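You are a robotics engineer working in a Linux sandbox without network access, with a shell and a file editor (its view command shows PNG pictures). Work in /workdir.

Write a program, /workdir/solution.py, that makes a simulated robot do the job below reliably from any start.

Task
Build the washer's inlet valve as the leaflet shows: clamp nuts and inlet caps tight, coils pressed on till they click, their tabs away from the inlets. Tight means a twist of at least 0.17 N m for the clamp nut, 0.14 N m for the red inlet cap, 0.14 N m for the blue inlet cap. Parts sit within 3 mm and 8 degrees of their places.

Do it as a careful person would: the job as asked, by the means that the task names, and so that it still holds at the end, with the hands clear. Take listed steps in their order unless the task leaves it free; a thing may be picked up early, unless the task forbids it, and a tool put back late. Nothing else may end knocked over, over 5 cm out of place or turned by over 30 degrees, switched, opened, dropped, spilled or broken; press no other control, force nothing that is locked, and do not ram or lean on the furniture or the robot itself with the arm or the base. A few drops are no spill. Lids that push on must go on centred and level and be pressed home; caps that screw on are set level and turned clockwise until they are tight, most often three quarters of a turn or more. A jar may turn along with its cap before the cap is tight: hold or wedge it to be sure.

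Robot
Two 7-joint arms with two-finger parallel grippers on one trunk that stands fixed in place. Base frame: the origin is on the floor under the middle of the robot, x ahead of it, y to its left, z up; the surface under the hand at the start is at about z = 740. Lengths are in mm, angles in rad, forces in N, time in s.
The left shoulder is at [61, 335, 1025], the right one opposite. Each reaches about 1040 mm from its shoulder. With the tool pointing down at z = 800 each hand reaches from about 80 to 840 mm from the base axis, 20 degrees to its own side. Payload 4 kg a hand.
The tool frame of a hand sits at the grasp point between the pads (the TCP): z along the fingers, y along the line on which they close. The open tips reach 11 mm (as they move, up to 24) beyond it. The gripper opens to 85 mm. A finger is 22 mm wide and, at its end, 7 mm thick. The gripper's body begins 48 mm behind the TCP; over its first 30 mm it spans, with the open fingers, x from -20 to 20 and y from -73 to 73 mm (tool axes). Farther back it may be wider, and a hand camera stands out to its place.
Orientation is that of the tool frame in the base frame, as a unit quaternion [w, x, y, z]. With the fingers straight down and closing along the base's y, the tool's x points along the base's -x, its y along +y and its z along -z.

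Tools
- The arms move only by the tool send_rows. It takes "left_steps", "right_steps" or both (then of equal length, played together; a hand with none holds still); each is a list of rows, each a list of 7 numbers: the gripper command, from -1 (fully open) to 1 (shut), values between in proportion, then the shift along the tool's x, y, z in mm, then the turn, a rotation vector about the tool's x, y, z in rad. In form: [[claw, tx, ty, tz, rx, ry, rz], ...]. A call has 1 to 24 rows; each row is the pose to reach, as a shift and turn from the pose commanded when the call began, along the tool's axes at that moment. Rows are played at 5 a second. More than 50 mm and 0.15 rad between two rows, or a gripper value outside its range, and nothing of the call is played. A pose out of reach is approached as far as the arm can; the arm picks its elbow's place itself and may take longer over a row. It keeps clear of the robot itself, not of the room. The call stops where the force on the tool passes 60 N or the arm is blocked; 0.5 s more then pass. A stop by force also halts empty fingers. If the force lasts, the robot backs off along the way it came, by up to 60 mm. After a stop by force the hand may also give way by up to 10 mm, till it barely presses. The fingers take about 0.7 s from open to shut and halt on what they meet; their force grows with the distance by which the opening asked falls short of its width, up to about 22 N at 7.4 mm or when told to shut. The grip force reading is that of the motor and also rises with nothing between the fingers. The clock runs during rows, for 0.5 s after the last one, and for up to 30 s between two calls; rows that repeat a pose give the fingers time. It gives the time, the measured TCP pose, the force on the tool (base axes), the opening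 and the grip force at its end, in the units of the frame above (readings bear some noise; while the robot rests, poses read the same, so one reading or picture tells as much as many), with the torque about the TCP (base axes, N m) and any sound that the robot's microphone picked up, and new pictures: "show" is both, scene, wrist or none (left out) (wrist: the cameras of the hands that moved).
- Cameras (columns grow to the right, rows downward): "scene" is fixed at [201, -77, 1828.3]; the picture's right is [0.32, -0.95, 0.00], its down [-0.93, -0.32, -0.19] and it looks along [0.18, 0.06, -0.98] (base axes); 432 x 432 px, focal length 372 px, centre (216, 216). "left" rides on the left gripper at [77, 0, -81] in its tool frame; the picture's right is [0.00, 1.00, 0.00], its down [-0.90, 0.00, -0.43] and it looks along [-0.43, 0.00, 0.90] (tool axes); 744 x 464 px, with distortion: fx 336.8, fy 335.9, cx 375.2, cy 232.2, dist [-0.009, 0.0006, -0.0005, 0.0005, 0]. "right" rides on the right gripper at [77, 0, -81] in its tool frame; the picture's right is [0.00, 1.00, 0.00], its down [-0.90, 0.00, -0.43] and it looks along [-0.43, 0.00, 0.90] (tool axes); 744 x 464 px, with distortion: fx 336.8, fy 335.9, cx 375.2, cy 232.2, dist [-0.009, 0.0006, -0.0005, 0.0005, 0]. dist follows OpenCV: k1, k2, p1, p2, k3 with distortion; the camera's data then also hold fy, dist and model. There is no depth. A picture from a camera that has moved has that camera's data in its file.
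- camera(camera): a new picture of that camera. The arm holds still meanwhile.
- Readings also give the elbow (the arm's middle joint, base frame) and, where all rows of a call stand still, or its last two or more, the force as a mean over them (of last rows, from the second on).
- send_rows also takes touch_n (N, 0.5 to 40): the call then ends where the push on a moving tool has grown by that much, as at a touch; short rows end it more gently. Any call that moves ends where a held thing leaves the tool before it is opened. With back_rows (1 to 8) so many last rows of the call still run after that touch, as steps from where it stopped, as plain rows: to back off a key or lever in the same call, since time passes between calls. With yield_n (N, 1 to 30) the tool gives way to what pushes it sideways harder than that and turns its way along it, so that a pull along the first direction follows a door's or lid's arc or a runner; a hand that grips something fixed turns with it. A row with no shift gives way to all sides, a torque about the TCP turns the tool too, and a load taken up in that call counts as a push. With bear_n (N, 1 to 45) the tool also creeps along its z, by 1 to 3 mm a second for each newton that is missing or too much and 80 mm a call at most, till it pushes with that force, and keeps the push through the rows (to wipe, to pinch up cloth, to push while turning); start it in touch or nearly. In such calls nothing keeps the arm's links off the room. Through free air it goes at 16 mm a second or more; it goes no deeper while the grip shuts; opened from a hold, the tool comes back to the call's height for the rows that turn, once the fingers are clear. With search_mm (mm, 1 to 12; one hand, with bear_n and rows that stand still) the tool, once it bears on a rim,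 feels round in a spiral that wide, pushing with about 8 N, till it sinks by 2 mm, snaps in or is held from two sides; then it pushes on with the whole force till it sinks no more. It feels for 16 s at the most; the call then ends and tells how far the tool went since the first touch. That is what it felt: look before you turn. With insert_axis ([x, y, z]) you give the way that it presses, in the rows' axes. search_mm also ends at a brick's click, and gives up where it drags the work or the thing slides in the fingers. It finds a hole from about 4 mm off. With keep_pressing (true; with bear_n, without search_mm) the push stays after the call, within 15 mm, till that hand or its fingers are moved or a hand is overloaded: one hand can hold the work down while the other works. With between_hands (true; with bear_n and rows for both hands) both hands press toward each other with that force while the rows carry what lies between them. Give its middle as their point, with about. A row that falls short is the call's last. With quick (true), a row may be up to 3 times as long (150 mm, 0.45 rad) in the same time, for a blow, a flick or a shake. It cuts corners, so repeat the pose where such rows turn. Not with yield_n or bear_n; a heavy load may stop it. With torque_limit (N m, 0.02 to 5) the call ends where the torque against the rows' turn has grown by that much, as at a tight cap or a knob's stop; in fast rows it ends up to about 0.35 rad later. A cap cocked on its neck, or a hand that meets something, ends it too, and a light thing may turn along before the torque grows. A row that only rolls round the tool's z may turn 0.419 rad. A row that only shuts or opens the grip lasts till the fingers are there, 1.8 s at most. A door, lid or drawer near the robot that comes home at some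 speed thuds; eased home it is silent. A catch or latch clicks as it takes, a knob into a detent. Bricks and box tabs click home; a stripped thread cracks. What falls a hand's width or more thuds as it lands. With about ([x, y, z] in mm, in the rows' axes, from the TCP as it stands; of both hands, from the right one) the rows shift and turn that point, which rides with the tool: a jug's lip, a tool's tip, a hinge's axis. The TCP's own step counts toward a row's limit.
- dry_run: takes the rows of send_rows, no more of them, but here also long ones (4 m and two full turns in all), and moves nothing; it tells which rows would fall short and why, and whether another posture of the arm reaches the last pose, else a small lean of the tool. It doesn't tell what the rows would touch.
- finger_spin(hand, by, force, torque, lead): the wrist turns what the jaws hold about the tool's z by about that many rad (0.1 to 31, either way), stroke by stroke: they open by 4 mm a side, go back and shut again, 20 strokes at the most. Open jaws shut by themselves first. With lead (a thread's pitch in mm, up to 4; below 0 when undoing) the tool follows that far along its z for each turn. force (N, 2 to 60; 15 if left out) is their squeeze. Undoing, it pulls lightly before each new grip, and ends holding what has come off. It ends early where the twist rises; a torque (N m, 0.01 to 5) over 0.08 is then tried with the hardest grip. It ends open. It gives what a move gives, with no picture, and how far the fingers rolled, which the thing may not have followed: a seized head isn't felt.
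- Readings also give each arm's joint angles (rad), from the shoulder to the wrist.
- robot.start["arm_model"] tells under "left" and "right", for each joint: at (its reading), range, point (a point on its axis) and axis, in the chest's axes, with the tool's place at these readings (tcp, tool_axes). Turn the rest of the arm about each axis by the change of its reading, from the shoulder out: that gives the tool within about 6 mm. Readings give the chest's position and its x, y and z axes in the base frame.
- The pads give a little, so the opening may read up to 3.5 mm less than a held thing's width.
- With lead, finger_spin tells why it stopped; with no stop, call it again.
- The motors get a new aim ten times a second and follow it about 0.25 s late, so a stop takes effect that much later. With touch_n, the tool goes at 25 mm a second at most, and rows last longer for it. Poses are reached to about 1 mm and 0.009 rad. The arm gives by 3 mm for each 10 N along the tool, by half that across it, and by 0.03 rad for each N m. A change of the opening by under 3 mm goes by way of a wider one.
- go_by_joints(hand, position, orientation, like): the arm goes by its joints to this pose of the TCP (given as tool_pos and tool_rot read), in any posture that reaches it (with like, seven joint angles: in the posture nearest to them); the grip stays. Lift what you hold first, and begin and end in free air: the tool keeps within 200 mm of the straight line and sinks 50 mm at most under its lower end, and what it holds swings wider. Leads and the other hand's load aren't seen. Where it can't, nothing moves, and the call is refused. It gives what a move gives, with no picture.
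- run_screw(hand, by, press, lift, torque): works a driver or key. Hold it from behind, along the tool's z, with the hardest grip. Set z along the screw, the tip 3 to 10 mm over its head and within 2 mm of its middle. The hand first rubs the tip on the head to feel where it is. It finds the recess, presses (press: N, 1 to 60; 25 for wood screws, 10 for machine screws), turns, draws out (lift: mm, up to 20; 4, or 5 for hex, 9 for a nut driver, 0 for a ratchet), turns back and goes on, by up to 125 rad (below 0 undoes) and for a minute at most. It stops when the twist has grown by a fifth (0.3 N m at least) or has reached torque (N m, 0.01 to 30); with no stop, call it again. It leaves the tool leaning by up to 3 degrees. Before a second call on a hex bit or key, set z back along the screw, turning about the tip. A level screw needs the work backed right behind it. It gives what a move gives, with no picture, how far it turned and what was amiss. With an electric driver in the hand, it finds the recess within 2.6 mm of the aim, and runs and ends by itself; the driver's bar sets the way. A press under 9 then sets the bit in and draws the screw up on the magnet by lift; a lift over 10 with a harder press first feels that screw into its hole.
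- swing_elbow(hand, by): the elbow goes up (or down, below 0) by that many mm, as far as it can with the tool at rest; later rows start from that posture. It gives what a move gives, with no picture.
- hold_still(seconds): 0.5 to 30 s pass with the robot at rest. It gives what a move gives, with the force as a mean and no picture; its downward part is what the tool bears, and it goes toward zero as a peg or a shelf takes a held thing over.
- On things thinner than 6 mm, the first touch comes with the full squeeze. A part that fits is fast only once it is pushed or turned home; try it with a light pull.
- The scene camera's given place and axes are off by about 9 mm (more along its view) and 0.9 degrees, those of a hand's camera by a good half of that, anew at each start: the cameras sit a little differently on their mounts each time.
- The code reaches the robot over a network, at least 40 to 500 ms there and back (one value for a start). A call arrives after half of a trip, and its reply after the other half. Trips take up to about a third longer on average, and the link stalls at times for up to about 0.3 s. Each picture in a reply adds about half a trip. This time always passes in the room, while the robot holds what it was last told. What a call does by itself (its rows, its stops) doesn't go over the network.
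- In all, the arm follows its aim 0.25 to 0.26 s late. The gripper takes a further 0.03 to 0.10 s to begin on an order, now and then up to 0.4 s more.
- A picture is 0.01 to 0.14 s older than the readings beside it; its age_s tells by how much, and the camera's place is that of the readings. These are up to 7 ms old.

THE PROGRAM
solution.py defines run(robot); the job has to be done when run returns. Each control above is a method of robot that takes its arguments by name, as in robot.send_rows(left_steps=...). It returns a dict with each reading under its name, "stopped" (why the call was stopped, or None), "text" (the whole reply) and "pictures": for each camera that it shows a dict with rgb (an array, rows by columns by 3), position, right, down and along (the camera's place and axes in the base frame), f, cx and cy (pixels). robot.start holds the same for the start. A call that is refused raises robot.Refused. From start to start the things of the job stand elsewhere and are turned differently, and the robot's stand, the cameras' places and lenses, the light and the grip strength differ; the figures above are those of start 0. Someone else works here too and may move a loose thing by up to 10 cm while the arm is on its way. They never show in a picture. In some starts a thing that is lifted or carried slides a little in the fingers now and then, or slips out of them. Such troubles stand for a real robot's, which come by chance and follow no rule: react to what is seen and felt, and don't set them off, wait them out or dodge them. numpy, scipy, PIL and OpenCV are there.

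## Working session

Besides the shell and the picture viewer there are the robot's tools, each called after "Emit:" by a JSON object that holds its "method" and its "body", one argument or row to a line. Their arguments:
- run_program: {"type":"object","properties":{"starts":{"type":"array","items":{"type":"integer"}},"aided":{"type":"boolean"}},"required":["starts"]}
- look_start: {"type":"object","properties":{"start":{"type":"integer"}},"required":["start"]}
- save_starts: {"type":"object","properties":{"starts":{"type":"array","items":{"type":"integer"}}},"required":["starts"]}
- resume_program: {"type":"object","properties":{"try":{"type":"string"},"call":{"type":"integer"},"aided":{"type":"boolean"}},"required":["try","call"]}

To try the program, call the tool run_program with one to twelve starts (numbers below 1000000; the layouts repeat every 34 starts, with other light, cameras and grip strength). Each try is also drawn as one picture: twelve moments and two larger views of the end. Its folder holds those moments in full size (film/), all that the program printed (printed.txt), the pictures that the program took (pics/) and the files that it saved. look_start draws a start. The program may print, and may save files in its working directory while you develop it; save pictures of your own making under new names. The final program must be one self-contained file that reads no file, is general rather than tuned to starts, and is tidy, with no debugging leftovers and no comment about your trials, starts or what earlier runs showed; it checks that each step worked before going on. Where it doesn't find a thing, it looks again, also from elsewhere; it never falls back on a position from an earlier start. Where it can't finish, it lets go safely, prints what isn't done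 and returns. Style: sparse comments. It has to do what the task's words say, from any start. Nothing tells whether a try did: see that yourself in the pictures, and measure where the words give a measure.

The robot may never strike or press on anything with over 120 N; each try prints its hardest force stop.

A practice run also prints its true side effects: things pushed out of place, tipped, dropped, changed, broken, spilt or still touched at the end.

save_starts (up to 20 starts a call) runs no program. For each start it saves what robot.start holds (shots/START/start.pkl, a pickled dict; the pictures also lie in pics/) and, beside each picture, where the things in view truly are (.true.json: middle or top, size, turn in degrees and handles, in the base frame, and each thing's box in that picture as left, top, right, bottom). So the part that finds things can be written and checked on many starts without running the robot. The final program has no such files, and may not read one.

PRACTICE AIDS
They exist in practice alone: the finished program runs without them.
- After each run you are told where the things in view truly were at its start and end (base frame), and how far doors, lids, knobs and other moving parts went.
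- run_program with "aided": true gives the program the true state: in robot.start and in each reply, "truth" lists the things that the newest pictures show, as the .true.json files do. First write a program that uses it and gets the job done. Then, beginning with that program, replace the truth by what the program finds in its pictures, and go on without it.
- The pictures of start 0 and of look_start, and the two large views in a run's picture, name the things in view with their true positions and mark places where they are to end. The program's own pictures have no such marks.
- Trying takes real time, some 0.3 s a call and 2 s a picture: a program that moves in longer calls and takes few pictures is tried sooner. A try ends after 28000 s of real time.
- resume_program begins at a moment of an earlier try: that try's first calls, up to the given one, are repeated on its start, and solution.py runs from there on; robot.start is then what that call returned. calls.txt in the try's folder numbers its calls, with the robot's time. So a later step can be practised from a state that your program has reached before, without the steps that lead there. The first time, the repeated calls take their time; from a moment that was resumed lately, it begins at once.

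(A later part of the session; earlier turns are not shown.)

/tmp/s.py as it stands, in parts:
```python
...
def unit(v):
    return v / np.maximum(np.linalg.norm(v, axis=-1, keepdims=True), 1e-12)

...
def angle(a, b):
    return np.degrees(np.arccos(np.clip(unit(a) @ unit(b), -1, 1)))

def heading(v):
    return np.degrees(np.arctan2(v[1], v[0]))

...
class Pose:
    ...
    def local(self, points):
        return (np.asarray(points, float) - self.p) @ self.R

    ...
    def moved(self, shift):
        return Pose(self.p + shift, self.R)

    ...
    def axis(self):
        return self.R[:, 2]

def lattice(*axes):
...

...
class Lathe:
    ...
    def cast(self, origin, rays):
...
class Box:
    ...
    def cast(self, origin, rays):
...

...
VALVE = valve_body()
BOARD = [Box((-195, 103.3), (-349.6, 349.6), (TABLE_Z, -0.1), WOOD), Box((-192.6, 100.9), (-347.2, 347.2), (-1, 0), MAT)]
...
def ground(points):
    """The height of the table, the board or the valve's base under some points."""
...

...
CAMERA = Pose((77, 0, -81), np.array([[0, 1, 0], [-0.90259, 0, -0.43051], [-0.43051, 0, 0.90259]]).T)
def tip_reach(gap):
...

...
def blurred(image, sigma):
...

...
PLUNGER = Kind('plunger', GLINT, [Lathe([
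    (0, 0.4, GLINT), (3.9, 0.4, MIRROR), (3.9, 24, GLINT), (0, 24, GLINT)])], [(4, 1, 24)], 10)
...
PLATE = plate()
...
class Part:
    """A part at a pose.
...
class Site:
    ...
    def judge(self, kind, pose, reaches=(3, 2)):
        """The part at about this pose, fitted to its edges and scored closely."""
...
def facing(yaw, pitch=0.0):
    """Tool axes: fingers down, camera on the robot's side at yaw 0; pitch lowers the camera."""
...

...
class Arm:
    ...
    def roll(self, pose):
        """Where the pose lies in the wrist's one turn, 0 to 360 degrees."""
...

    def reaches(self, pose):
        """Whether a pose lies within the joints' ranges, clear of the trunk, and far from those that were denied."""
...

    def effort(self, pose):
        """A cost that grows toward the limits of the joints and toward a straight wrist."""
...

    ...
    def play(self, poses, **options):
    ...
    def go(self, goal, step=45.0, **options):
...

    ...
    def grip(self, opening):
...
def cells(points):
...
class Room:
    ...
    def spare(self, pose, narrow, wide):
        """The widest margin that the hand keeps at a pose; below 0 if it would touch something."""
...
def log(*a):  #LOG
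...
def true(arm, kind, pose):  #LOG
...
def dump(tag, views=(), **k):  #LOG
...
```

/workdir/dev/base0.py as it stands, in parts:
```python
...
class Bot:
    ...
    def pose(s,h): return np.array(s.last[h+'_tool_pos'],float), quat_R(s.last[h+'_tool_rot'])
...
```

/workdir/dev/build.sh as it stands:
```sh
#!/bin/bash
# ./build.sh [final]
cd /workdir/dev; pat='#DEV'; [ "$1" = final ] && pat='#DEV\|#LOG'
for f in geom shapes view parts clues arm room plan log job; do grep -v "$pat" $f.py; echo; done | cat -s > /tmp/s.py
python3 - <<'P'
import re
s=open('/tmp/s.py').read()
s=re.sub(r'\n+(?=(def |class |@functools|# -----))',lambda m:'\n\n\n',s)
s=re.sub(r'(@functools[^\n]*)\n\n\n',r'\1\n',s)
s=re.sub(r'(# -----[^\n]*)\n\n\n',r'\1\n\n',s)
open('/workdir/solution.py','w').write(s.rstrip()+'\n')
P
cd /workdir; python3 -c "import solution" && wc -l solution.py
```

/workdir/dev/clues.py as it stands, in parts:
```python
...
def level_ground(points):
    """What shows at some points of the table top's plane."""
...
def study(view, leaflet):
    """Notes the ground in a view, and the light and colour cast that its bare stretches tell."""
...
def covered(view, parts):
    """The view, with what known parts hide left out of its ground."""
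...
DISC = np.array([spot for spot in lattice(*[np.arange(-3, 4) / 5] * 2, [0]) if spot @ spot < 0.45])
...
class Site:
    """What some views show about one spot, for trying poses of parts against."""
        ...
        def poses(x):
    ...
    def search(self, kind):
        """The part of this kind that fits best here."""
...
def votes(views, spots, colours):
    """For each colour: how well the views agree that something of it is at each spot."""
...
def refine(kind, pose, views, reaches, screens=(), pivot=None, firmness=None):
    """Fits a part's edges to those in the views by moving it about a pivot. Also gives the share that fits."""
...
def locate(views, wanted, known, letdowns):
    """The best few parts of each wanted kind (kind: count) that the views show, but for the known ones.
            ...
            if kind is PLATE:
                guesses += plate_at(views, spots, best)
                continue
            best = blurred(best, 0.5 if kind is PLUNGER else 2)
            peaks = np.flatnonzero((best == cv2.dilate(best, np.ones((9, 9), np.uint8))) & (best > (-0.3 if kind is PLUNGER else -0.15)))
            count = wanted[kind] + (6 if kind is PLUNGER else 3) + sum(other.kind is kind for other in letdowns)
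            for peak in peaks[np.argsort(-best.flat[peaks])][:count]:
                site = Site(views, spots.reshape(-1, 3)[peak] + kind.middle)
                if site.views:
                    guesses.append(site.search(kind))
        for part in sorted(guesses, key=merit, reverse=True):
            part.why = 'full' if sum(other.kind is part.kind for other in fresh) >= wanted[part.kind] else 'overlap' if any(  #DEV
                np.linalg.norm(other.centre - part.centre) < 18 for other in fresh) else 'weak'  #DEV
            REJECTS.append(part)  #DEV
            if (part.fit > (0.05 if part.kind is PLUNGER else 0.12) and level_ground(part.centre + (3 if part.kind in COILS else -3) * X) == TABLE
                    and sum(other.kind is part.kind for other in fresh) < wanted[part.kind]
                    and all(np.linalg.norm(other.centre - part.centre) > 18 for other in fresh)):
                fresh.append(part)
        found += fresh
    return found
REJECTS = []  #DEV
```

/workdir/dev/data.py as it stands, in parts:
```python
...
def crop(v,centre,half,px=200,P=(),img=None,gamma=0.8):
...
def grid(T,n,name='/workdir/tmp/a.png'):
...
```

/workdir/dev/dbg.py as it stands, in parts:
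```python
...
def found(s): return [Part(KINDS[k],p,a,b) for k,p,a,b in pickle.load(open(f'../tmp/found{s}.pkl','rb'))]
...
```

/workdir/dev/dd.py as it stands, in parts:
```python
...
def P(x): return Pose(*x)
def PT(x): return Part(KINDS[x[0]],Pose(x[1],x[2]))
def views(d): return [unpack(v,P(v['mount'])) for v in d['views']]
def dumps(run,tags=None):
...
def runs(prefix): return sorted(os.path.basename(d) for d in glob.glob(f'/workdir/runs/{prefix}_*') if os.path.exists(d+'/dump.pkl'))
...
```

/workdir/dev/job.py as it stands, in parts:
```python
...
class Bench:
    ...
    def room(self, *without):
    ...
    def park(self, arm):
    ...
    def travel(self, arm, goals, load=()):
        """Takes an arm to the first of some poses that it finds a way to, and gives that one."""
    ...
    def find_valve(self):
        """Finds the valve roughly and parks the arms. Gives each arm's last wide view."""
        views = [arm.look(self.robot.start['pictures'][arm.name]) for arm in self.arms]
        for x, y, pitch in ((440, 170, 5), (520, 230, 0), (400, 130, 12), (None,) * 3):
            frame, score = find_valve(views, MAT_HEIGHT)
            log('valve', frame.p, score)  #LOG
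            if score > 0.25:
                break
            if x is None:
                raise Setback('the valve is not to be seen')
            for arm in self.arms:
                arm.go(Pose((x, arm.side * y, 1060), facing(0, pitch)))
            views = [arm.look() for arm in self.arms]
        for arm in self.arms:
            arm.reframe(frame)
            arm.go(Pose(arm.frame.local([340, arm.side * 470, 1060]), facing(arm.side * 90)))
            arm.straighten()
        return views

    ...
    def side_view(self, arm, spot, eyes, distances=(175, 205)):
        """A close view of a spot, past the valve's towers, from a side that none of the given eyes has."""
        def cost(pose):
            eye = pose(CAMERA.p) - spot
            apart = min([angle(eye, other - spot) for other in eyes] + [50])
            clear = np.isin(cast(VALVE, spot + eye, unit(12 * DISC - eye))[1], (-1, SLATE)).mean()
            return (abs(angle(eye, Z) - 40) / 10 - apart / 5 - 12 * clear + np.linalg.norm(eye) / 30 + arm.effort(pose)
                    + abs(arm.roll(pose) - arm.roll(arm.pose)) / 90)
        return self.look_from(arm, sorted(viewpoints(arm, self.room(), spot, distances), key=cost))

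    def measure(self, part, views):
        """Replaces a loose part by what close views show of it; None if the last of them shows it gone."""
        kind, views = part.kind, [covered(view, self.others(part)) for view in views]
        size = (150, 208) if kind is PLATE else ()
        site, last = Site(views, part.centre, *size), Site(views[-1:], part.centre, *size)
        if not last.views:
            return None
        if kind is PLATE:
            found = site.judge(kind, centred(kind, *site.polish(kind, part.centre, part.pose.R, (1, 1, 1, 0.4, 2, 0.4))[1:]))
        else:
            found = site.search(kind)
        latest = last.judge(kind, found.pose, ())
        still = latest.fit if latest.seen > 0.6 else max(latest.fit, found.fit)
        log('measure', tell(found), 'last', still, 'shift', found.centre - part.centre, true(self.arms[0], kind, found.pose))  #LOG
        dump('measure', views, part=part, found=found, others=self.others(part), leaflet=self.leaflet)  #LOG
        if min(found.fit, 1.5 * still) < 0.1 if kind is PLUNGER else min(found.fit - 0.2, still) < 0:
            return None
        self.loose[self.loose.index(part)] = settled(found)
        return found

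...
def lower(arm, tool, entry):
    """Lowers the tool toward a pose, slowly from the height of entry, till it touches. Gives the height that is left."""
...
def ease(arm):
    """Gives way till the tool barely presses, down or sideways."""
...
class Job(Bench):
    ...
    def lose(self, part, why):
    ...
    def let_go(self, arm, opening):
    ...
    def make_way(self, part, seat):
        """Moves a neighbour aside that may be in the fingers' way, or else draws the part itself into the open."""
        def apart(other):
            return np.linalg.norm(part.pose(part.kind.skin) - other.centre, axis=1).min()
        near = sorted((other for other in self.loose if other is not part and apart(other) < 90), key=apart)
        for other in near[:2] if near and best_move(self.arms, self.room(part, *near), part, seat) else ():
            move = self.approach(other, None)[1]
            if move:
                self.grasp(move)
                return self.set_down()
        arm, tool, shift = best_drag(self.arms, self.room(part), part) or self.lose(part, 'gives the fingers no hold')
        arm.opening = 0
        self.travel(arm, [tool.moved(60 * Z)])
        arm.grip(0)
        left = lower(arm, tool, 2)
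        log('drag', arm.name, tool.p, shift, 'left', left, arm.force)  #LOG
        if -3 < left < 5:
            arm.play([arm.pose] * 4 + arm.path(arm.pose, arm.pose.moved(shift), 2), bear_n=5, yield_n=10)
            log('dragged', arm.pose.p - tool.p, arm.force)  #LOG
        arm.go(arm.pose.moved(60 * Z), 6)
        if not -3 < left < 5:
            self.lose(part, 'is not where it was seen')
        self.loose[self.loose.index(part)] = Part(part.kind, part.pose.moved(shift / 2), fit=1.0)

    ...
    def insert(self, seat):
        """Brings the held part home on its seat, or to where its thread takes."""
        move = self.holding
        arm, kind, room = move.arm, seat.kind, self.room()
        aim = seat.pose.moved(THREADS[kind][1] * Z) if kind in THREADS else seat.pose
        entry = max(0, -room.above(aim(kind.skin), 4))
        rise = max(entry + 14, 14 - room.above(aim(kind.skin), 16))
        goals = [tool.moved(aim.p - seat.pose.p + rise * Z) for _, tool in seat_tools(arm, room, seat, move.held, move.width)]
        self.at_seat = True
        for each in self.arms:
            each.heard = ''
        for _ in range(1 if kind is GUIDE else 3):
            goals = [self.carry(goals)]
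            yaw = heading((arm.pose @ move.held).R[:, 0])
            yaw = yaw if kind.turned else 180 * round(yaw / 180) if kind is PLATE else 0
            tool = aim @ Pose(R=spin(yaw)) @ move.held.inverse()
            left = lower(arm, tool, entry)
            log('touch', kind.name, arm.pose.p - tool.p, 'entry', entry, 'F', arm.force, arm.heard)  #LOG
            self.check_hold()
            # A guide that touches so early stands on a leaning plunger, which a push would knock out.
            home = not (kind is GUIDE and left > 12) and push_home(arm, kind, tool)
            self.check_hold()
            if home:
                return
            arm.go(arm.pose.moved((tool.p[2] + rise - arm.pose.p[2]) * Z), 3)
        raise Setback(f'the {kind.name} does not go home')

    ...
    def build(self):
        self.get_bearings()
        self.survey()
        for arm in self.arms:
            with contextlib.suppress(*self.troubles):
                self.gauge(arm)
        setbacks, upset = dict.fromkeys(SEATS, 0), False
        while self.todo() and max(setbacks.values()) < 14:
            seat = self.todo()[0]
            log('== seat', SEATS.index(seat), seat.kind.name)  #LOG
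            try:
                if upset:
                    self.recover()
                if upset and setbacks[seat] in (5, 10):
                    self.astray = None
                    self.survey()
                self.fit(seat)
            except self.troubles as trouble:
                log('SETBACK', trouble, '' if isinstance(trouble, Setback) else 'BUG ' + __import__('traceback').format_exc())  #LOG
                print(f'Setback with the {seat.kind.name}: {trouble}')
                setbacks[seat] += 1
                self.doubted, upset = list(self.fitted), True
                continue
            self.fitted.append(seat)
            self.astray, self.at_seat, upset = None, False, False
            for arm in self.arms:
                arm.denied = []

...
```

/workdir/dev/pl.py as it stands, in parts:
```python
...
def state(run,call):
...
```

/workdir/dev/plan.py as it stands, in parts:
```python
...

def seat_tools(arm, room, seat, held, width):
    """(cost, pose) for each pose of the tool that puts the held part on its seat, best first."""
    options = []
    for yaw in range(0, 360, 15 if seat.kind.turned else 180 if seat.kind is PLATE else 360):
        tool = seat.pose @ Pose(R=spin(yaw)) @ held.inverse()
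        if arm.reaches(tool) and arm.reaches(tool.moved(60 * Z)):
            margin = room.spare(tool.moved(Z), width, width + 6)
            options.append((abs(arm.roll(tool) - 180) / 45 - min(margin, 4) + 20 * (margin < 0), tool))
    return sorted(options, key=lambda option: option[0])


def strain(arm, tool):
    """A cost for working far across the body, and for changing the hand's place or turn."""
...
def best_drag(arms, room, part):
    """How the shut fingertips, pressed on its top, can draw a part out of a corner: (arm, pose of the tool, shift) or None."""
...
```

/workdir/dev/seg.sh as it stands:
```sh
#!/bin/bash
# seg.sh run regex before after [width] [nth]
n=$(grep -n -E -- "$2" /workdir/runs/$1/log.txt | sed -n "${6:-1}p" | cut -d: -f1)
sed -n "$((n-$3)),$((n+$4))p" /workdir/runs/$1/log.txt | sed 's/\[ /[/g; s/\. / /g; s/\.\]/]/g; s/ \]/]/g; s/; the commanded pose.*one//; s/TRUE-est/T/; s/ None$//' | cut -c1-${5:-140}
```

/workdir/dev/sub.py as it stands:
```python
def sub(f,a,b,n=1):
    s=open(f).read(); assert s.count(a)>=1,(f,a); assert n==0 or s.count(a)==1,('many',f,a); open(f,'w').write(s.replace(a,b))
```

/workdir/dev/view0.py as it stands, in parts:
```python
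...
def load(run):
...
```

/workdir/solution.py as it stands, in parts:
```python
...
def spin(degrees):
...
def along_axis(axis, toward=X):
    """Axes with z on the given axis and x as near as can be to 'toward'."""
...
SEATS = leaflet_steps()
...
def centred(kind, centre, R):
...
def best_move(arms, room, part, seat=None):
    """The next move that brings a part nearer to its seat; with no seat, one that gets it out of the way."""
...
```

```bash
cd /workdir/dev; for r in 030_start35 030_start37 030_start38; do ./seg.sh $r 'not caught as meant' 3 3 150; echo; done; ./seg.sh 030_start35 'no longer where' 3 0 160;  ./seg.sh 030_start35 'no hold' 3 22 160 | grep -v -E "ease|press|== seat"; ./seg.sh 030_start43 'no longer where' 1 3 160; ./seg.sh 030_start45 'no longer where' 1 3 160
```

```text
1810 3301 == seat 13 green coil
1816 3311 measure green coil [-55.1 -163.1 13] tilt 1 sc 1355 fit 0.70 seen 1.00 lead 41 last 0.65 shift [-0.3 -0 -0] T [-0.1 0.2 -0.4] tilt 0
1820 3320 grasp right gap 0.00 of 30 err [0.1 0.5 0.1] lean 0 F [-0.9 -0.2 -0.5] rest
1821 3321 SETBACK the green coil was not caught as meant
1821 3321 == seat 13 green coil
1831 3336 seek green coil [-105.7 -120.4 13.1] tilt 0 sc 1377 fit 0.71 seen 1.00 lead 63
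1837 3346 measure green coil [-105.7 -120.8 13] tilt 1 sc 1367 fit 0.71 seen 1.00 lead 42 last 0.66 shift [0 -0.4 -0] T [-0.2 0.3 -0.4] tilt 0

926 1761 == seat 17 red inlet cap
932 1771 measure red inlet cap [-174.1 -370 4.2] tilt 1 sc 1822 fit 0.80 seen 1.00 lead 265 last 0.83 shift [0.1 -0.1 -0.1] T [0.1 -0.1 -0.5] tilt 0
936 1779 grasp right gap 0.00 of 34.40 err [0.2 -0.7 0] lean 0 F [0.5 -0.2 -0.5] rest
937 1780 SETBACK the red inlet cap was not caught as meant
937 1780 == seat 17 red inlet cap
950 1799 feel filter screen -0.50
959 1812 seek red inlet cap [-145.6 -464.1 4.3] tilt 0 sc 1787 fit 0.83 seen 0.95 lead 191

757 1553 == seat 14 blue coil
765 1567 measure blue coil [0.2 -183.8 13.4] tilt 0 sc 1347 fit 0.68 seen 1.00 lead 102 last 0.64 shift [0.1 0.3 0.4] T [-0 -0.3 -0.6] tilt 0
769 1574 grasp right gap 0.00 of 30 err [-1.8 0.5 0] lean 0 F [-0.7 0.3 0.2] rest
770 1576 SETBACK the blue coil was not caught as meant
770 1576 == seat 14 blue coil
780 1589 seek blue coil [-79.2 -213.2 13.1] tilt 0 sc 1351 fit 0.67 seen 1.00 lead 106
787 1600 measure blue coil [-79.1 -213.1 13.3] tilt 0 sc 1297 fit 0.68 seen 1.00 lead 42 last 0.66 shift [0.1 0.1 0.3] T [-0.1 -0.3 -0.5] tilt 0

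365 610 == seat 5 plunger
454 723 survey 24 14 of 14 MB 299
466 775 measure plunger [-70.3 -44.7 5.5] tilt 56 sc -23 fit -0.05 seen 0.97 lead 0 last 0.03 shift [-0.9 -1.6 -8.1] T [94.4 45.4 52.2] tilt 0
466 775 SETBACK the plunger is no longer where it was seen
491 824 seek plunger [-4.9 47.8 17.7] tilt 90 sc 28 fit 0.27 seen 0.22 lead 2
567 909 survey 27 14 of 14 MB 323
574 952 measure plunger [51.5 1.7 14.2] tilt 102 sc 38 fit 0.19 seen 0.42 lead 1 last 0.19 shift [6.2 -1.4 -3.5] T [-27.4 -1 43.4] tilt 0
574 952 SETBACK the plunger gives the fingers no hold
587 977 feel diaphragm -0.80
597 993 seek plunger [116.8 -17.4 -8.1] tilt 90 sc 102 fit 0.21 seen 1.00 lead 1
687 1119 survey 27 14 of 14 MB 352
698 1169 measure plunger [117.2 -17.9 -11.1] tilt 87 sc 74 fit 0.16 seen 1.00 lead 2 last 0.07 shift [0.8 -2.9 -3] T [-0.1 0.6 2.7] tilt 90
702 1181 ground 2.15 [-0.2 0.3 -2.8] [0.1 -1.2 -0.6]
704 1184 grasp right gap 7.90 of 8.00 err [-0.3 0.3 -2.6] lean 7 F [0.2 0.9 1] rest 90
708 1190 held plunger share 0.74 shift [-0.4 0 0] [-0 0 -0] gap 7.90 T [-0.4 -0.2 0.5] tilt 89
716 1203 set down plunger left 0.05 [52.1 195.1 4]
730 1233 measure plunger [40.3 196.2 3] tilt 88 sc 215 fit 0.47 seen 1.00 lead 3 last 0.41 shift [0.2 1.1 -0.9] T [-1.2 -0.4 0.6] tilt 90
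734 1243 ground 1.75 [0.5 -0.5 -2.9] [-0.3 0.5 0.9]
736 1246 grasp left gap 8.10 of 8.00 err [0.4 -0.1 -1.8] lean 30 F [0.1 0.1 0.2] rest 0
741 1254 surprise plunger 0.43 [0 -0 -1.2] [0 -6.6 0]
746 1261 held plunger share 0.41 shift [0 -0 -1.1] [0 -6.7 -0] gap 8.10 T [-14.6 0.3 -9.9] tilt 3
753 1273 set down plunger left 2.61 [40 196.4 2.2]
762 1290 measure plunger [41.4 197.1 11.2] tilt 2 sc 165 fit 0.42 seen 1.00 lead 2 last 0.47 shift [1.3 0.8 -0.4] T [-0.3 -0.4 0.4] tilt 0
766 1299 grasp left gap 8.00 of 8 err [0.1 -0.7 0.1] lean 0 F [-0.8 -0.4 0.6] rest
770 1306 held plunger share 0.65 shift [0.1 -0 -0] [-0 0 -0] gap 8.00 T [-0 -0 0.9] tilt 1
778 1317 touch plunger [-0.2 -0.2 2.9] entry 5.90 F [-0.2 -0.2 0.2]
140 214 measure diaphragm [-96.5 177.8 10.7] tilt 109 sc 35 fit 0.05 seen 1.00 lead 20 last -0.60 shift [-10.6 0.8 4.8] T [-57.4 18.3 -4.9] tilt 0
140 214 SETBACK the diaphragm is no longer where it was seen
140 214 == seat 0 diaphragm
150 229 seek diaphragm [-153.9 195.7 5.9] tilt 0 sc 722 fit 0.60 seen 1.00 lead 259
156 241 measure diaphragm [-153.8 195.3 6] tilt 1 sc 752 fit 0.59 seen 1.00 lead 303 last 0.57 shift [0.1 -0.5 0.1] T [-0.1 0.8 -0.2] tilt 0
168 243 measure diaphragm [-73.7 212.4 11.9] tilt 107 sc -364 fit -0.61 seen 1.00 lead 29 last -0.59 shift [2.4 8.3 6] T [80.3 18.4 -6] tilt 0
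168 243 SETBACK the diaphragm is no longer where it was seen
168 243 == seat 1 diaphragm
179 261 seek diaphragm [6.7 230.9 5.9] tilt 0 sc 721 fit 0.59 seen 1.00 lead 271
185 272 measure diaphragm [6.4 230.7 5.9] tilt 1 sc 746 fit 0.59 seen 1.00 lead 320 last 0.57 shift [-0.3 -0.2 -0] T [0.2 0.2 0] tilt 0
```

```bash
cd /workdir/dev; cat > tq.py <<'E'
from dd import *
T=[]
for run,calls in (('030_start41',(492,944)),('030_start35',(466,574))):
    for d in dumps(run,['measure']):
        if d['call'] in calls:
            f=PT(d['found']); print(d['call'],len(d['views']))
            T+=[crop(v,f.centre,45,250,f.centre[None]) for v in views(d)[-2:]]
grid(T,4)
E
python3 tq.py
```

```text
492 2
944 2
466 3
574 2
```

View /workdir/tmp/a.png

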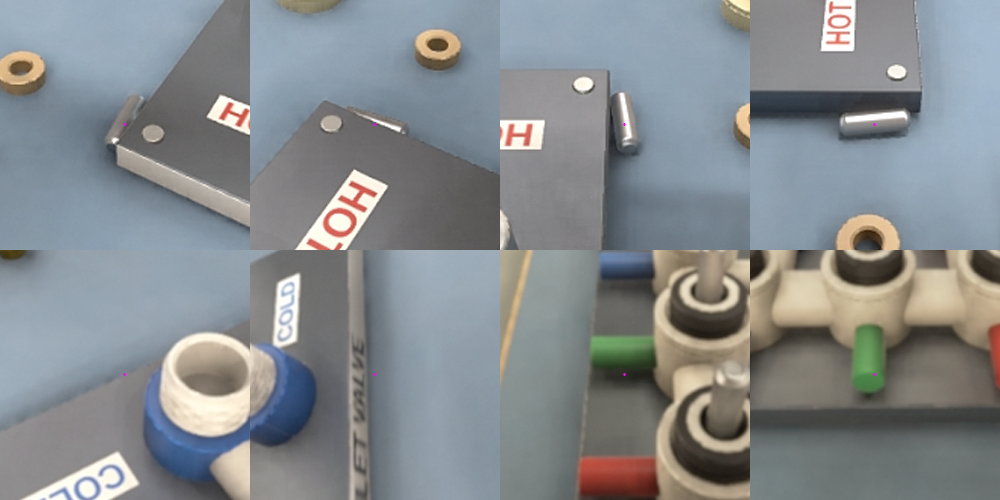

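```bash
cd /workdir/dev; cat > tq.py <<'E'
from dd import *
import clues
T=[]
c=np.array([117.1,-17.3,-8])
for d in dumps('030_start35',['survey']):
    lf=P(d['leaflet']); V=[study(v,lf) for v in views(d)]
    fitted=[PT(p) for p in d['fitted']]; loose=[PT(p) for p in d['loose']]
    known=fitted+[p for p in loose if p.kind is not PLUNGER]
    clues.REJECTS.clear()
    n=3-sum(p.kind is PLUNGER for p in fitted)
    locate(V,{PLUNGER:n},known,[])
    print(d['call'],n,[(p.centre.round().tolist(),round(p.score),round(p.fit,2),round(p.seen,2)) for p in clues.REJECTS[:5]])
    W=[covered(v,known) for v in V]
    s=Site(W,c); p=s.search(PLUNGER); print('  at true', p.centre.round(), p.score,p.fit,p.seen, len(s.views))
    spots = lattice(np.arange(-235, 240, 2.5), np.arange(-480, 438, 2.5), [0]).reshape(190, -1, 3); spots[...,2]=ground(spots)
    layers=np.float32([spots+h*Z for h in (5,12,24)])
    best=blurred(votes(W,layers,[GLINT])[GLINT].max(0),0.5)
    peaks=np.flatnonzero(best==cv2.dilate(best,np.ones((9,9),np.uint8))); peaks=peaks[np.argsort(-best.flat[peaks])]
    r=[i for i,k in enumerate(peaks) if np.linalg.norm(spots.reshape(-1,3)[k][:2]-c[:2])<16]; print('  rank',r,[round(float(best.flat[peaks[i]]),2) for i in r], best.flat[peaks[:12]].round(2).tolist())
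    T+=[crop(v,c,35,165,()) for v in (s.views*2)[:6]]
    if d['call']>600: break
grid(T,6)
E
python3 tq.py
```

```text
105 3 [([28.0, 406.0, -0.0], 69, np.float64(0.2), np.float32(1.0)), ([114.0, 80.0, -0.0], 68, np.float64(0.2), np.float32(0.98)), ([115.0, -13.0, -6.0], -6, np.float64(-0.01), np.float32(1.0)), ([-237.0, -64.0, 2.0], -9, np.float64(-0.03), np.float32(1.0)), ([-238.0, 204.0, -0.0], -16, np.float64(-0.05), np.float32(0.98))]
  at true [117. -16.  -8.] 13.307825401103873 0.028557559253819156 1.0 5
  rank [2] [0.52] [0.5899999737739563, 0.5299999713897705, 0.5199999809265137, 0.38999998569488525, 0.33000001311302185, 0.3100000023841858, 0.25999999046325684, 0.20000000298023224, 0.1899999976158142, 0.1599999964237213, 0.15000000596046448, 0.14000000059604645]
454 1 [([-69.0, -43.0, 14.0], 36, np.float64(0.08), np.float32(0.97)), ([-70.0, -32.0, 10.0], 25, np.float64(0.05), np.float32(0.98)), ([-69.0, 42.0, 15.0], 12, np.float64(0.03), np.float32(0.96)), ([115.0, -13.0, -6.0], 11, np.float64(0.02), np.float32(1.0)), ([-69.0, 8.0, 13.0], 6, np.float64(0.01), np.float32(1.0))]
  at true [115. -13.  -6.] 12.119902610778809 0.02714094236199512 0.99999994 4
  rank [0] [0.51] [0.5099999904632568, 0.12999999523162842, 0.12999999523162842, 0.11999999731779099, 0.11999999731779099, 0.09000000357627869, 0.09000000357627869, 0.07999999821186066, 0.07999999821186066, 0.05000000074505806, 0.03999999910593033, 0.029999999329447746]
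567 1 [([-70.0, -6.0, 9.0], 9, np.float64(0.02), np.float32(1.0)), ([-70.0, 25.0, 9.0], 9, np.float64(0.02), np.float32(1.0)), ([-70.0, 4.0, 11.0], 7, np.float64(0.01), np.float32(1.0)), ([45.0, 3.0, 16.0], 5, np.float64(0.14), np.float32(0.08)), ([43.0, -44.0, 19.0], 5, np.float64(0.1), np.float32(0.1))]
  at true [115. -16.  -7.] 9.998943743051074 0.023796793410297903 1.0 6
  rank [0] [0.45] [0.44999998807907104, 0.10999999940395355, 0.05999999865889549, 0.05000000074505806, 0.05000000074505806, 0.03999999910593033, 0.03999999910593033, 0.029999999329447746, 0.0, -0.009999999776482582, -0.009999999776482582, -0.019999999552965164]
687 1 [([116.0, -15.0, -11.0], 52, np.float64(0.11), np.float32(1.0)), ([17.0, 123.0, 11.0], 22, np.float64(0.06), np.float32(0.83)), ([34.0, 121.0, 5.0], 12, np.float64(0.03), np.float32(0.94)), ([31.0, 18.0, 13.0], 10, np.float64(0.21), np.float32(0.11)), ([-70.0, -60.0, 4.0], 5, np.float64(0.01), np.float32(0.98))]
  at true [117. -16. -12.] 49.185897377314184 0.10311688328722335 1.0 6
  rank [0] [0.62] [0.6200000047683716, 0.12999999523162842, 0.10000000149011612, 0.10000000149011612, 0.029999999329447746, 0.019999999552965164, 0.019999999552965164, 0.0, 0.0, 0.0, -0.0, -0.009999999776482582]
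```

View /workdir/tmp/a.png

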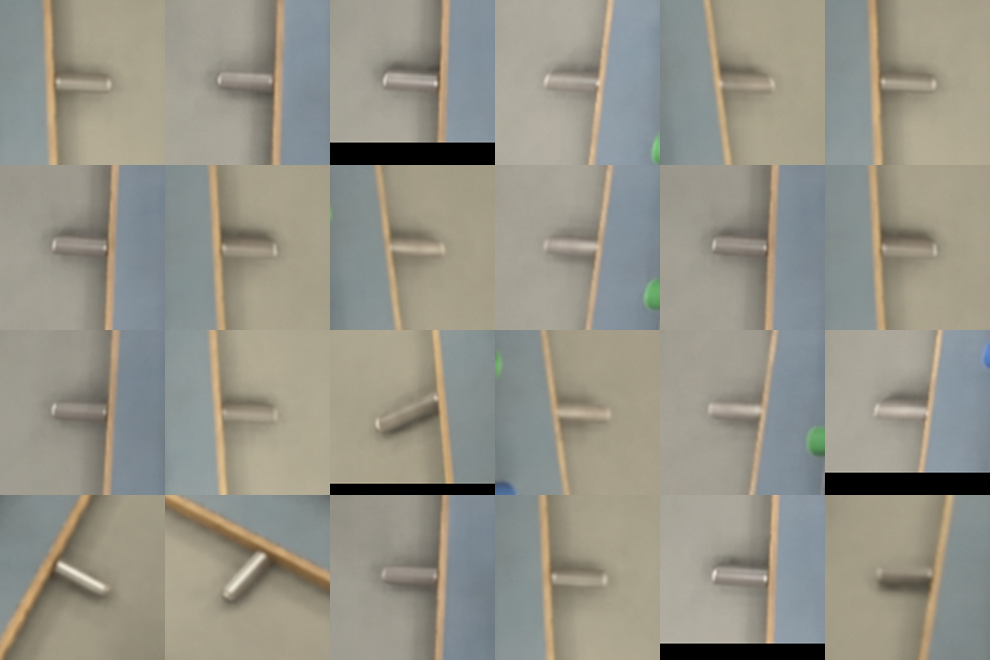

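```bash
cd /workdir/dev; cat > tq.py <<'E'
from dd import *
import clues
out=[]
R=runs('030')+runs('027')
for run in R[int(sys.argv[1])::2]:
  frames=[P(d['frame']) for d in itertools.islice(dumps(run,['held']),1)]
  k=0
  for d in dumps(run,['survey']):
    fitted=[PT(p) for p in d['fitted']]; loose=[PT(p) for p in d['loose']]
    n=3-sum(p.kind is PLUNGER for p in fitted); k+=1
    if not n or k>3 or (k>1 and run=='027_start10'): continue
    lf=P(d['leaflet']); V=[study(v,lf) for v in views(d)]
    known=fitted+[p for p in loose if p.kind is not PLUNGER]
    W=[covered(v,known) for v in V]
    spots = lattice(np.arange(-235, 240, 2.5), np.arange(-480, 438, 2.5), [0]).reshape(190, -1, 3); spots[...,2]=ground(spots)
    layers=np.float32([spots+h*Z for h in (5,12,24)])
    best=blurred(votes(W,layers,[GLINT])[GLINT].max(0),0.5)
    peaks=np.flatnonzero(best==cv2.dilate(best,np.ones((9,9),np.uint8))); peaks=peaks[np.argsort(-best.flat[peaks])][:n+6]
    for pk in peaks:
        s=Site(W,spots.reshape(-1,3)[pk]+PLUNGER.middle)
        if not s.views: continue
        p=s.search(PLUNGER)
        out.append(dict(run=run,call=d['call'],vote=float(best.flat[pk]),score=float(p.score),fit=float(p.fit),seen=float(p.seen),c=p.centre,base=frames[0](p.centre),tilt=angle(p.pose.axis,Z),share=refine(PLUNGER,p.pose,s.views,(2,))[1],
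           ok=bool(level_ground(p.centre-3*X)==TABLE)))
pickle.dump(out,open(f'/tmp/pl{sys.argv[1]}.pkl','wb'))
E
time (python3 tq.py 0 & python3 tq.py 1; wait)
```

```text
real	2m3.730s
user	3m33.225s
sys	0m3.848s
```

```bash
cd /workdir/dev; cat > tq.py <<'E'
from dd import *
O=pickle.load(open('/tmp/pl0.pkl','rb'))+pickle.load(open('/tmp/pl1.pkl','rb'))
tr={}
for run in {o['run'] for o in O}:
    # truth of plungers near the survey call
    L=[(d['call'],[t['centre'] for t in d['truth'] if 'steel' in t['name']]) for d in dumps(run)]
    s=int(run.split('start')[1])%34
    st=[t['centre'] for f in glob.glob(f'/workdir/shots/{s}/**/*.true.json',recursive=True) for t in json.load(open(f))['things'] if 'steel' in t['name']]
    tr[run]=np.array([c for _,cs in L for c in cs]+st)
for o in O: o['true']=np.linalg.norm(tr[o['run']]-o['base'],axis=1).min()<9
pickle.dump(O,open('/tmp/plall.pkl','wb'))
f=lambda o:'v%.2f s%.0f f%.2f e%.2f'%(o['vote'],o['score'],o['fit'],o['share'])
T=[o for o in O if o['true']]; F=[o for o in O if not o['true'] and o['ok']]
print(len(T),len(F))
print('true, low score:',*[f(o) for o in sorted(T,key=lambda o:o['score'])[:16]],sep=' | ')
print('true, low vote:',*[f(o) for o in sorted(T,key=lambda o:o['vote'])[:10]],sep=' | ')
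print('false, high score:',*[f(o)+str(o['c'].round()) for o in sorted(F,key=lambda o:-o['score'])[:16]],sep=' | ')
print('false, high vote:',*[f(o)+str(o['c'].round()) for o in sorted(F,key=lambda o:-o['vote'])[:16]],sep=' | ')
print('share true',np.percentile([o['share'] for o in T],[0,5,25,50]).round(2).tolist(),'false',np.percentile([o['share'] for o in F],[50,75,95,100]).round(2).tolist())
E
python3 tq.py
```

```text
68 88
true, low score: | v0.52 s-6 f-0.01 e0.46 | v0.45 s-1 f-0.00 e0.37 | v0.51 s11 f0.02 e0.44 | v0.45 s41 f0.12 e0.49 | v0.43 s45 f0.14 e0.51 | v0.54 s57 f0.18 e0.68 | v0.42 s63 f0.18 e0.69 | v0.53 s64 f0.19 e0.72 | v0.56 s65 f0.19 e0.66 | v0.55 s67 f0.21 e0.58 | v0.59 s68 f0.20 e0.54 | v0.60 s68 f0.20 e0.65 | v0.46 s69 f0.20 e0.65 | v0.53 s69 f0.20 e0.58 | v0.62 s70 f0.19 e0.77 | v0.37 s72 f0.22 e0.66
true, low vote: | v0.21 s74 f0.23 e0.67 | v0.33 s110 f0.24 e0.56 | v0.35 s140 f0.30 e0.61 | v0.37 s72 f0.22 e0.66 | v0.41 s87 f0.24 e0.82 | v0.42 s63 f0.18 e0.69 | v0.43 s85 f0.25 e0.75 | v0.43 s45 f0.14 e0.51 | v0.43 s130 f0.31 e0.84 | v0.44 s97 f0.25 e0.81
false, high score: | v0.29 s46 f0.29 e0.43[ 171. -250.   -8.] | v0.29 s40 f0.38 e0.42[ 169. -259.   -5.] | v0.20 s39 f0.10 e0.35[ 48. 121.   5.] | v0.13 s36 f0.08 e0.35[-69. -43.  14.] | v0.09 s34 f0.11 e0.34[-165.  356.   -5.] | v0.19 s32 f0.13 e0.47[-202.  200.   -4.] | v0.09 s25 f0.05 e0.30[-70. -32.  10.] | v0.17 s24 f0.06 e0.31[ 28. 121.   5.] | v0.07 s24 f0.07 e0.37[ 19. 123.  11.] | v0.14 s23 f0.05 e0.36[-80.  44.  11.] | v0.05 s19 f0.04 e0.27[-68.  57.   7.] | v0.28 s16 f0.28 e0.46[51. 50. 15.] | v0.06 s14 f0.04 e0.30[-67.  38.   4.] | v0.12 s12 f0.03 e0.40[-69.  42.  15.] | v0.08 s12 f0.18 e0.31[ 45. -47.   5.] | v0.13 s12 f0.03 e0.33[ -2. 122.   9.]
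false, high vote: | v0.47 s9 f0.03 e0.41[-232. -112.    6.] | v0.29 s40 f0.38 e0.42[ 169. -259.   -5.] | v0.29 s-0 f-0.00 e0.20[-223.    9.  -13.] | v0.29 s46 f0.29 e0.43[ 171. -250.   -8.] | v0.28 s16 f0.28 e0.46[51. 50. 15.] | v0.25 s5 f0.06 e0.37[ 35. -34.   8.] | v0.24 s0 f0.01 e0.11[-224.   34.   -2.] | v0.24 s0 f0.01 e0.08[-222.   22.   -5.] | v0.23 s3 f0.07 e0.35[ 36. -39.   8.] | v0.22 s9 f0.18 e0.33[ 33. -23.  22.] | v0.22 s0 f0.02 e0.26[-219.  141.    4.] | v0.21 s3 f0.14 e0.54[-220.  110.   -4.] | v0.20 s7 f0.15 e0.29[36. 10. 14.] | v0.20 s0 f0.10 e0.38[-35.  52.  21.] | v0.20 s3 f0.07 e0.28[35. 11. 13.] | v0.20 s39 f0.10 e0.35[ 48. 121.   5.]
share true [0.37, 0.49, 0.63, 0.7] false [0.31, 0.35, 0.43, 0.54]
```

```bash
cd /workdir/dev; cat > tq.py <<'E'
from dd import *
out=[]
for run in runs('030')+runs('027')+runs('022'):
    fr=[P(d['frame']) for d in itertools.islice(dumps(run,['held']),1)][0]
    for d in dumps(run,['measure']):
        f=PT(d['found'])
        if f.kind is not PLUNGER: continue
        ts=[t['centre'] for t in d['truth'] if 'steel' in t['name']]
        true=bool(ts) and np.linalg.norm(np.array(ts)-fr(f.centre),axis=1).min()<5
        if true and angle(f.pose.axis,Z)<20 and f.centre[2]>5: continue
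        lf=P(d['leaflet']); oth=[PT(p) for p in d['others']]; V=[covered(study(v,lf),oth) for v in views(d)]
        part=PT(d['part']); s,l=Site(V,part.centre),Site(V[-1:],part.centre)
        a,b=s.judge(PLUNGER,f.pose,()),l.judge(PLUNGER,f.pose,())
        spots=f.centre+lattice(*[np.arange(-15,16,2.5)]*2,[0]).reshape(13,13,3)
        vote=lambda W: blurred(votes(W,np.float32([spots]),[GLINT])[GLINT][0],0.5).max()
        out.append((true,round(float(a.fit),2),round(float(b.fit),2),round(refine(PLUNGER,f.pose,s.views,(2,))[1],2),round(refine(PLUNGER,f.pose,l.views,(2,))[1],2),round(float(vote(V)),2),round(float(vote(V[-1:])),2),run[:3]+run[9:],d['call']))
out.sort()
for o in [o for o in out if not o[0]]+[o for o in out if o[0]][:22]: print(*o)
E
time python3 tq.py
```

```text
False -0.05 0.03 0.18 0.37 -0.0 0.38 03035 466
False 0.01 0.01 0.34 0.74 0.01 0.35 02230 697
False 0.08 -0.14 0.42 0.2 0.38 -0.14 02230 529
False 0.13 0.07 0.34 0.42 0.4 0.42 02230 651
False 0.17 0.26 0.5 0.62 0.31 0.33 02230 509
False 0.18 0.19 0.42 0.41 0.48 0.48 02230 478
False 0.19 0.07 0.51 0.45 0.36 0.44 03035 574
False 0.25 0.01 0.55 0.53 0.31 -0.27 02230 675
False 0.32 -0.0 0.38 0.3 0.18 -0.49 02218 676
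False 0.36 0.48 0.62 0.75 0.45 0.53 02710 1422
False 0.63 -0.0 0.36 0.33 -0.38 -0.34 02230 461
True 0.13 0.16 0.74 0.7 0.25 0.46 03039 263
True 0.13 0.17 0.54 0.69 0.16 0.46 02725 307
True 0.15 0.02 0.47 0.51 0.41 0.04 03041 492
True 0.15 0.21 0.61 0.49 0.2 0.36 03035 257
True 0.15 0.21 0.63 0.88 0.03 0.41 02730 258
True 0.16 0.02 0.5 0.43 0.43 0.09 03041 829
True 0.16 0.03 0.46 0.37 0.43 0.11 03041 712
True 0.16 0.07 0.66 0.55 0.48 0.38 03035 698
True 0.17 0.23 0.42 0.32 0.04 -0.15 02218 535
True 0.17 0.24 0.55 0.72 0.03 0.39 02230 261
True 0.17 0.25 0.64 0.6 0.2 0.38 0278 267
True 0.18 0.03 0.52 0.43 0.43 0.09 03041 596
True 0.18 0.1 0.78 0.75 0.25 0.32 02224 299
True 0.18 0.23 0.71 0.74 0.08 0.45 02231 210
True 0.2 -0.0 0.43 0.28 -0.01 -0.43 02218 392
True 0.2 0.21 0.88 0.91 0.33 0.46 02710 339
True 0.21 0.26 0.77 0.81 0.49 0.42 02721 230
True 0.21 0.29 0.65 0.88 0.22 0.43 03039 295
True 0.22 0.25 0.73 0.7 0.26 0.27 02721 233
True 0.23 0.15 0.6 0.64 0.61 0.45 02710 967
True 0.23 0.16 0.42 0.49 0.54 0.36 02718 281
True 0.23 0.19 0.43 0.57 0.59 0.38 02718 291
real	1m14.732s
user	1m10.842s
sys	0m3.384s
```

```bash
cd /workdir/dev; cat > /tmp/e.py <<'E'
from sub import sub
# 1. vote bonus
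sub('clues.py','''                if site.views:
                    guesses.append(site.search(kind))
''','''                if site.views:
                    part = site.search(kind)
                    # Steel on the grey table has a faint outline, but a clear glint.
                    glint = max(0, best.flat[peak] - 0.28) if kind is PLUNGER else 0
                    part.score, part.fit = part.score + 300 * glint, part.fit + 0.6 * glint
                    guesses.append(part)
''')
# 2. measure
sub('job.py','''        if min(found.fit, 1.5 * still) < 0.1 if kind is PLUNGER else min(found.fit - 0.2, still) < 0:
            return None
''','''        plain = min(found.fit, 2 * still) > 0.1 if kind is PLUNGER else found.fit > 0.2 and still > 0
        outlined = kind is PLATE and refine(kind, found.pose, last.views, (2,))[1] > 0.75
        # What turns up again at the same spot is tried with the fingers, however faintly it shows.
        again = sum(other.kind is kind and np.linalg.norm(other.centre - found.centre) < 12 for other in self.letdowns) % 2
        if not (plain or outlined or again and found.fit > (0.05 if kind is PLUNGER else 0.12)):
            return None
''')
# 3. side view
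sub('job.py','''        """A close view of a spot, past the valve's towers, from a side that none of the given eyes has."""
        def cost(pose):
            eye = pose(CAMERA.p) - spot
            apart = min([angle(eye, other - spot) for other in eyes] + [50])
            clear = np.isin(cast(VALVE, spot + eye, unit(12 * DISC - eye))[1], (-1, SLATE)).mean()
''','''        """A close view of a spot, past the valve and the board's edge, from a side that none of the given eyes has."""
        around = spot + 12 * DISC
        around[:, 2] = np.maximum(spot[2], ground(around) + 3)

        def cost(pose):
            eye = pose(CAMERA.p) - spot
            apart = min([angle(eye, other - spot) for other in eyes] + [50])
            sight = around - spot - eye
            clear = (cast(VALVE + BOARD[:1], spot + eye, unit(sight))[0] > np.linalg.norm(sight, axis=1) - 1).mean()
''')
# 4. by the ends
open('plan.py','a').write('''

def best_end_hold(arms, room, part):
    """How a plunger that lies along a wall can be laid in the open by its ends: (arm, poses of the tool) or None."""
    if part.kind is not PLUNGER or abs(part.pose.axis[2]) > 0.2:
        return None
    options = []
    for side, offset, arm in itertools.product((90, -90), np.arange(-9, 9.1, 1.5), arms):
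        tool = Pose(part.centre, facing(heading(part.pose.axis) + side)) @ Pose((offset, 0, 2.5 - tip_reach(24)))
        margin = room.spare(tool, 24, 34)
        if margin >= 0 and arm.reaches(tool) and arm.reaches(tool.moved(80 * Z)):
            options.append((abs(offset) / 3 - 2 * min(margin, 4) + arm.effort(tool) + strain(arm, tool), arm, tool))
    shifts = lattice(*[np.arange(-120, 121, 10)] * 2, [4 - part.centre[2]])
    free = np.minimum(room.bare[cells(part.centre + shifts)], 45)
    shifts = [shifts[i] for i in np.argsort(np.linalg.norm(shifts, axis=1) / 8 - free) if free[i] > 25][:60]
    for (_, arm, tool), shift in itertools.product(sorted(options, key=lambda option: option[0])[:4], shifts):
        across = [tool.moved((shift[2] + 22) * Z + k * shift * [1, 1, 0]) for k in np.linspace(0, 1, 14)]
        if all(arm.reaches(pose) and room.spare(pose, 0, 34) >= 2 for pose in across + [tool.moved(shift)]):
            return arm, [tool, *across, tool.moved(shift)]
    return None
''')
sub('job.py','''        arm, tool, shift = best_drag(''','''        hold = best_end_hold(self.arms, self.room(part), part)
        if hold:
            self.lift_out(part, *hold)
        else:
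            self.drag(part)

    def lift_out(self, part, arm, poses):
        arm.opening = 34
        self.travel(arm, [poses[0].moved(60 * Z)])
        left = lower(arm, poses[0], 14)
        ease(arm)
        if left < 1:
            arm.go(arm.pose.moved(Z))
            arm.grip(0)
        log('ends', arm.name, poses[0].p, poses[-1].p, 'left', left, arm.gap)  #LOG
        caught = abs(arm.gap - 24.5) < 3
        if caught:
            arm.go(poses[1], 6)
            arm.play(poses[1:-1], touch_n=3)
            lower(arm, poses[-1], 2)
        self.let_go(arm, 34)
        if not caught:
            self.lose(part, 'was not caught as meant')
        self.loose[self.loose.index(part)] = Part(part.kind, part.pose.moved(poses[-1].p - poses[0].p), fit=1.0)

    def drag(self, part):
        arm, tool, shift = best_drag(''')
# 5. marginal reach
sub('plan.py','''def seat_tools(arm, room, seat, held, width):
    """(cost, pose) for each pose of the tool that puts the held part on its seat, best first."""
''','''def seat_tools(arm, room, seat, held, width, doubtful=False):
    """(cost, pose) for each pose of the tool that puts the held part on its seat, best first; doubtful ones if asked."""
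''')
sub('plan.py','''        if arm.reaches(tool) and arm.reaches(tool.moved(60 * Z)):
            margin = room.spare(tool.moved(Z), width, width + 6)
            options.append((abs(arm.roll(tool) - 180) / 45 - min(margin, 4) + 20 * (margin < 0), tool))''','''        sure = arm.reaches(tool) and arm.reaches(tool.moved(60 * Z))
        if sure or doubtful:
            margin = room.spare(tool.moved(Z), width, width + 6)
            options.append((abs(arm.roll(tool) - 180) / 45 - min(margin, 4) + 20 * (margin < 0) + 15 * (not sure), tool))''')
sub('job.py','''        goals = [tool.moved(aim.p - seat.pose.p + rise * Z) for _, tool in seat_tools(arm, room, seat, move.held, move.width)]
''','''        goals = [tool.moved(aim.p - seat.pose.p + rise * Z)
                 for _, tool in seat_tools(arm, room, seat, move.held, move.width, doubtful=True)]
''')
# 6. final pose
sub('job.py','''        for arm in self.arms:
            with contextlib.suppress(*self.troubles):
                self.park(arm)
''','''        with contextlib.suppress(*self.troubles):
            for arm in self.arms:
                self.park(arm)
            for arm in self.arms:
                arm.go(Pose(arm.frame.local([430, arm.side * 230, 1060]), facing(0)))
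''')
E
PYTHONPATH=. python3 /tmp/e.py && ./build.sh; cat pl.py; cat > tq.py <<'E'
from pl import *
E
grep -n "def leave" -A20 job.py
```

```text
2202 solution.py
from dd import *
import plan
class Fake:
    start=pickle.load(open('/workdir/shots/0/start.pkl','rb'))
def setup(s):
    arms=[Arm(Fake,h) for h in ('left','right')]
    for a in arms:
        a.reframe(Pose([*TV[s%34],752])); a.pose=Pose(a.frame.local([340,a.side*470,1060]),facing(a.side*90))
    return arms
def room_of(fixed,parts):
    h=fixed.copy()
    for p in parts: stamp(h,p.kind.solids,p.pose,p.kind.radius+p.kind.middle[2]+2)
    return Room(h)
def state(run,call):
    d=[d for d in dumps(run,['measure']) if d['call']==call][0]
    arms=setup(int(run.split('start')[1])); others=[PT(x) for x in d['others']]
    return arms,room_of(fixed_heights(P(d['leaflet'])),others),settled(PT(d['found'])),others
675:    def leave(self):
676-        """Puts down what is still held, and takes both hands away."""
677-        with contextlib.suppress(*self.troubles):
678-            self.recover()
679-        with contextlib.suppress(*self.troubles):
680-            if self.holding:
681-                arm = self.holding.arm
682-                arm.go(arm.pose.moved(-arm.pose.p[2] * Z), 4, touch_n=3)
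683-                self.let_go(arm, arm.gap + 10)
684-        with contextlib.suppress(*self.troubles):
685-            for arm in self.arms:
686-                self.park(arm)
687-            for arm in self.arms:
688-                arm.go(Pose(arm.frame.local([430, arm.side * 230, 1060]), facing(0)))
689-
690-
691-def run(robot):
692-    robot = Spy(robot)  #LOG
693-    job = Job(robot)
694-    try:
695-        job.build()
```

```bash
cd /workdir/dev; cat > tq.py <<'E'
from pl import *
import time
for call in (492,944,963,1074):
    arms,room,part,oth=state('030_start41',call); t=time.time()
    h=best_end_hold(arms,room,part); print(call,part.centre.round(1),h and (h[0].name,h[1][0].p.round(1),h[1][-1].p.round(1)),round(time.time()-t,1))
for c,yaw in (((-30,124,4),0),((24,124,4),0),((-69,20,4),90),((69,0,4),90),((108,0,-8),90),((108,100,-8),90),((-199.5,50,-8),90),((0,354,-8),0),((-50,0,17.8),90),((55,80,17.8),90)):
    p=Part(PLUNGER,centred(PLUNGER,np.array(c,float),along_axis(spin(yaw)[:,0],Z)),fit=1)
    t=time.time(); m=best_move(arms,room,p,SEATS[5]); h=best_end_hold(arms,room,p); print(c,bool(m),h and (h[0].name,(h[1][0].p-p.centre).round(1),h[1][-1].p.round(1)),round(time.time()-t,1))
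E
python3 tq.py; python3 mkresume.py 030_start41 409 'job.loose = [p for p in job.loose if p.kind is not PLUNGER]; job.seek(PLUNGER, np.array([-48, 126, 0.])); job.fit(seat)'; tail -5 ../solution.py | cut -c1-200
```

```text
492 [-48.3 126.4   3.9] ('left', array([-49. , 133.9,  25.6]), array([-119. ,  123.9,   25.7])) 0.0
944 [-48.  125.5   3.9] ('left', array([-49.4, 134.4,  25.6]), array([-119.4,  124.4,   25.7])) 0.0
963 [-47.6 131.3   3.9] ('left', array([-48.4, 137.2,  25.6]), array([-118.4,  127.2,   25.7])) 0.0
1074 [-48.3 133.1   3.9] ('left', array([-48.6, 136.1,  25.6]), array([-108.6,  126.1,   25.7])) 0.0
(-30, 124, 4) False ('left', array([ 0. ,  9. , 21.7]), array([ 10. , 183. ,  25.7])) 1.2
(24, 124, 4) False ('left', array([ 0. ,  9. , 21.7]), array([ 24. , 173. ,  25.7])) 1.2
(-69, 20, 4) False ('left', array([-9. ,  0. , 21.7]), array([-128. ,  100. ,   25.7])) 1.2
(69, 0, 4) False None 1.1
(108, 0, -8) False None 1.0
(108, 100, -8) False ('left', array([ 9. ,  0. , 21.7]), array([ 57. , 170. ,  25.7])) 1.1
(-199.5, 50, -8) False None 1.1
(0, 354, -8) False ('left', array([ 0. ,  9. , 21.7]), array([ 10. , 313. ,  25.7])) 1.0
(-50, 0, 17.8) True None 1.6
(55, 80, 17.8) True None 0.6
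        print(f'Stopped: {trouble}')
    job.leave()
    left = [seat.kind.name for seat in job.todo()]
    print('Not done: ' + ', '.join(left) if left else 'The valve is built.')
    log('end', time.process_time(), 'MB', resource.getrusage(0).ru_maxrss // 1000)  #LOGTraceback (most recent call last):
  File "/workdir/dev/mkresume.py", line 12, in <module>
    for n in mounts: frames.setdefault(n,list(frames.values())[0])
                                         ~~~~~~~~~~~~~~~~~~~~~^^^
IndexError: list index out of range
```

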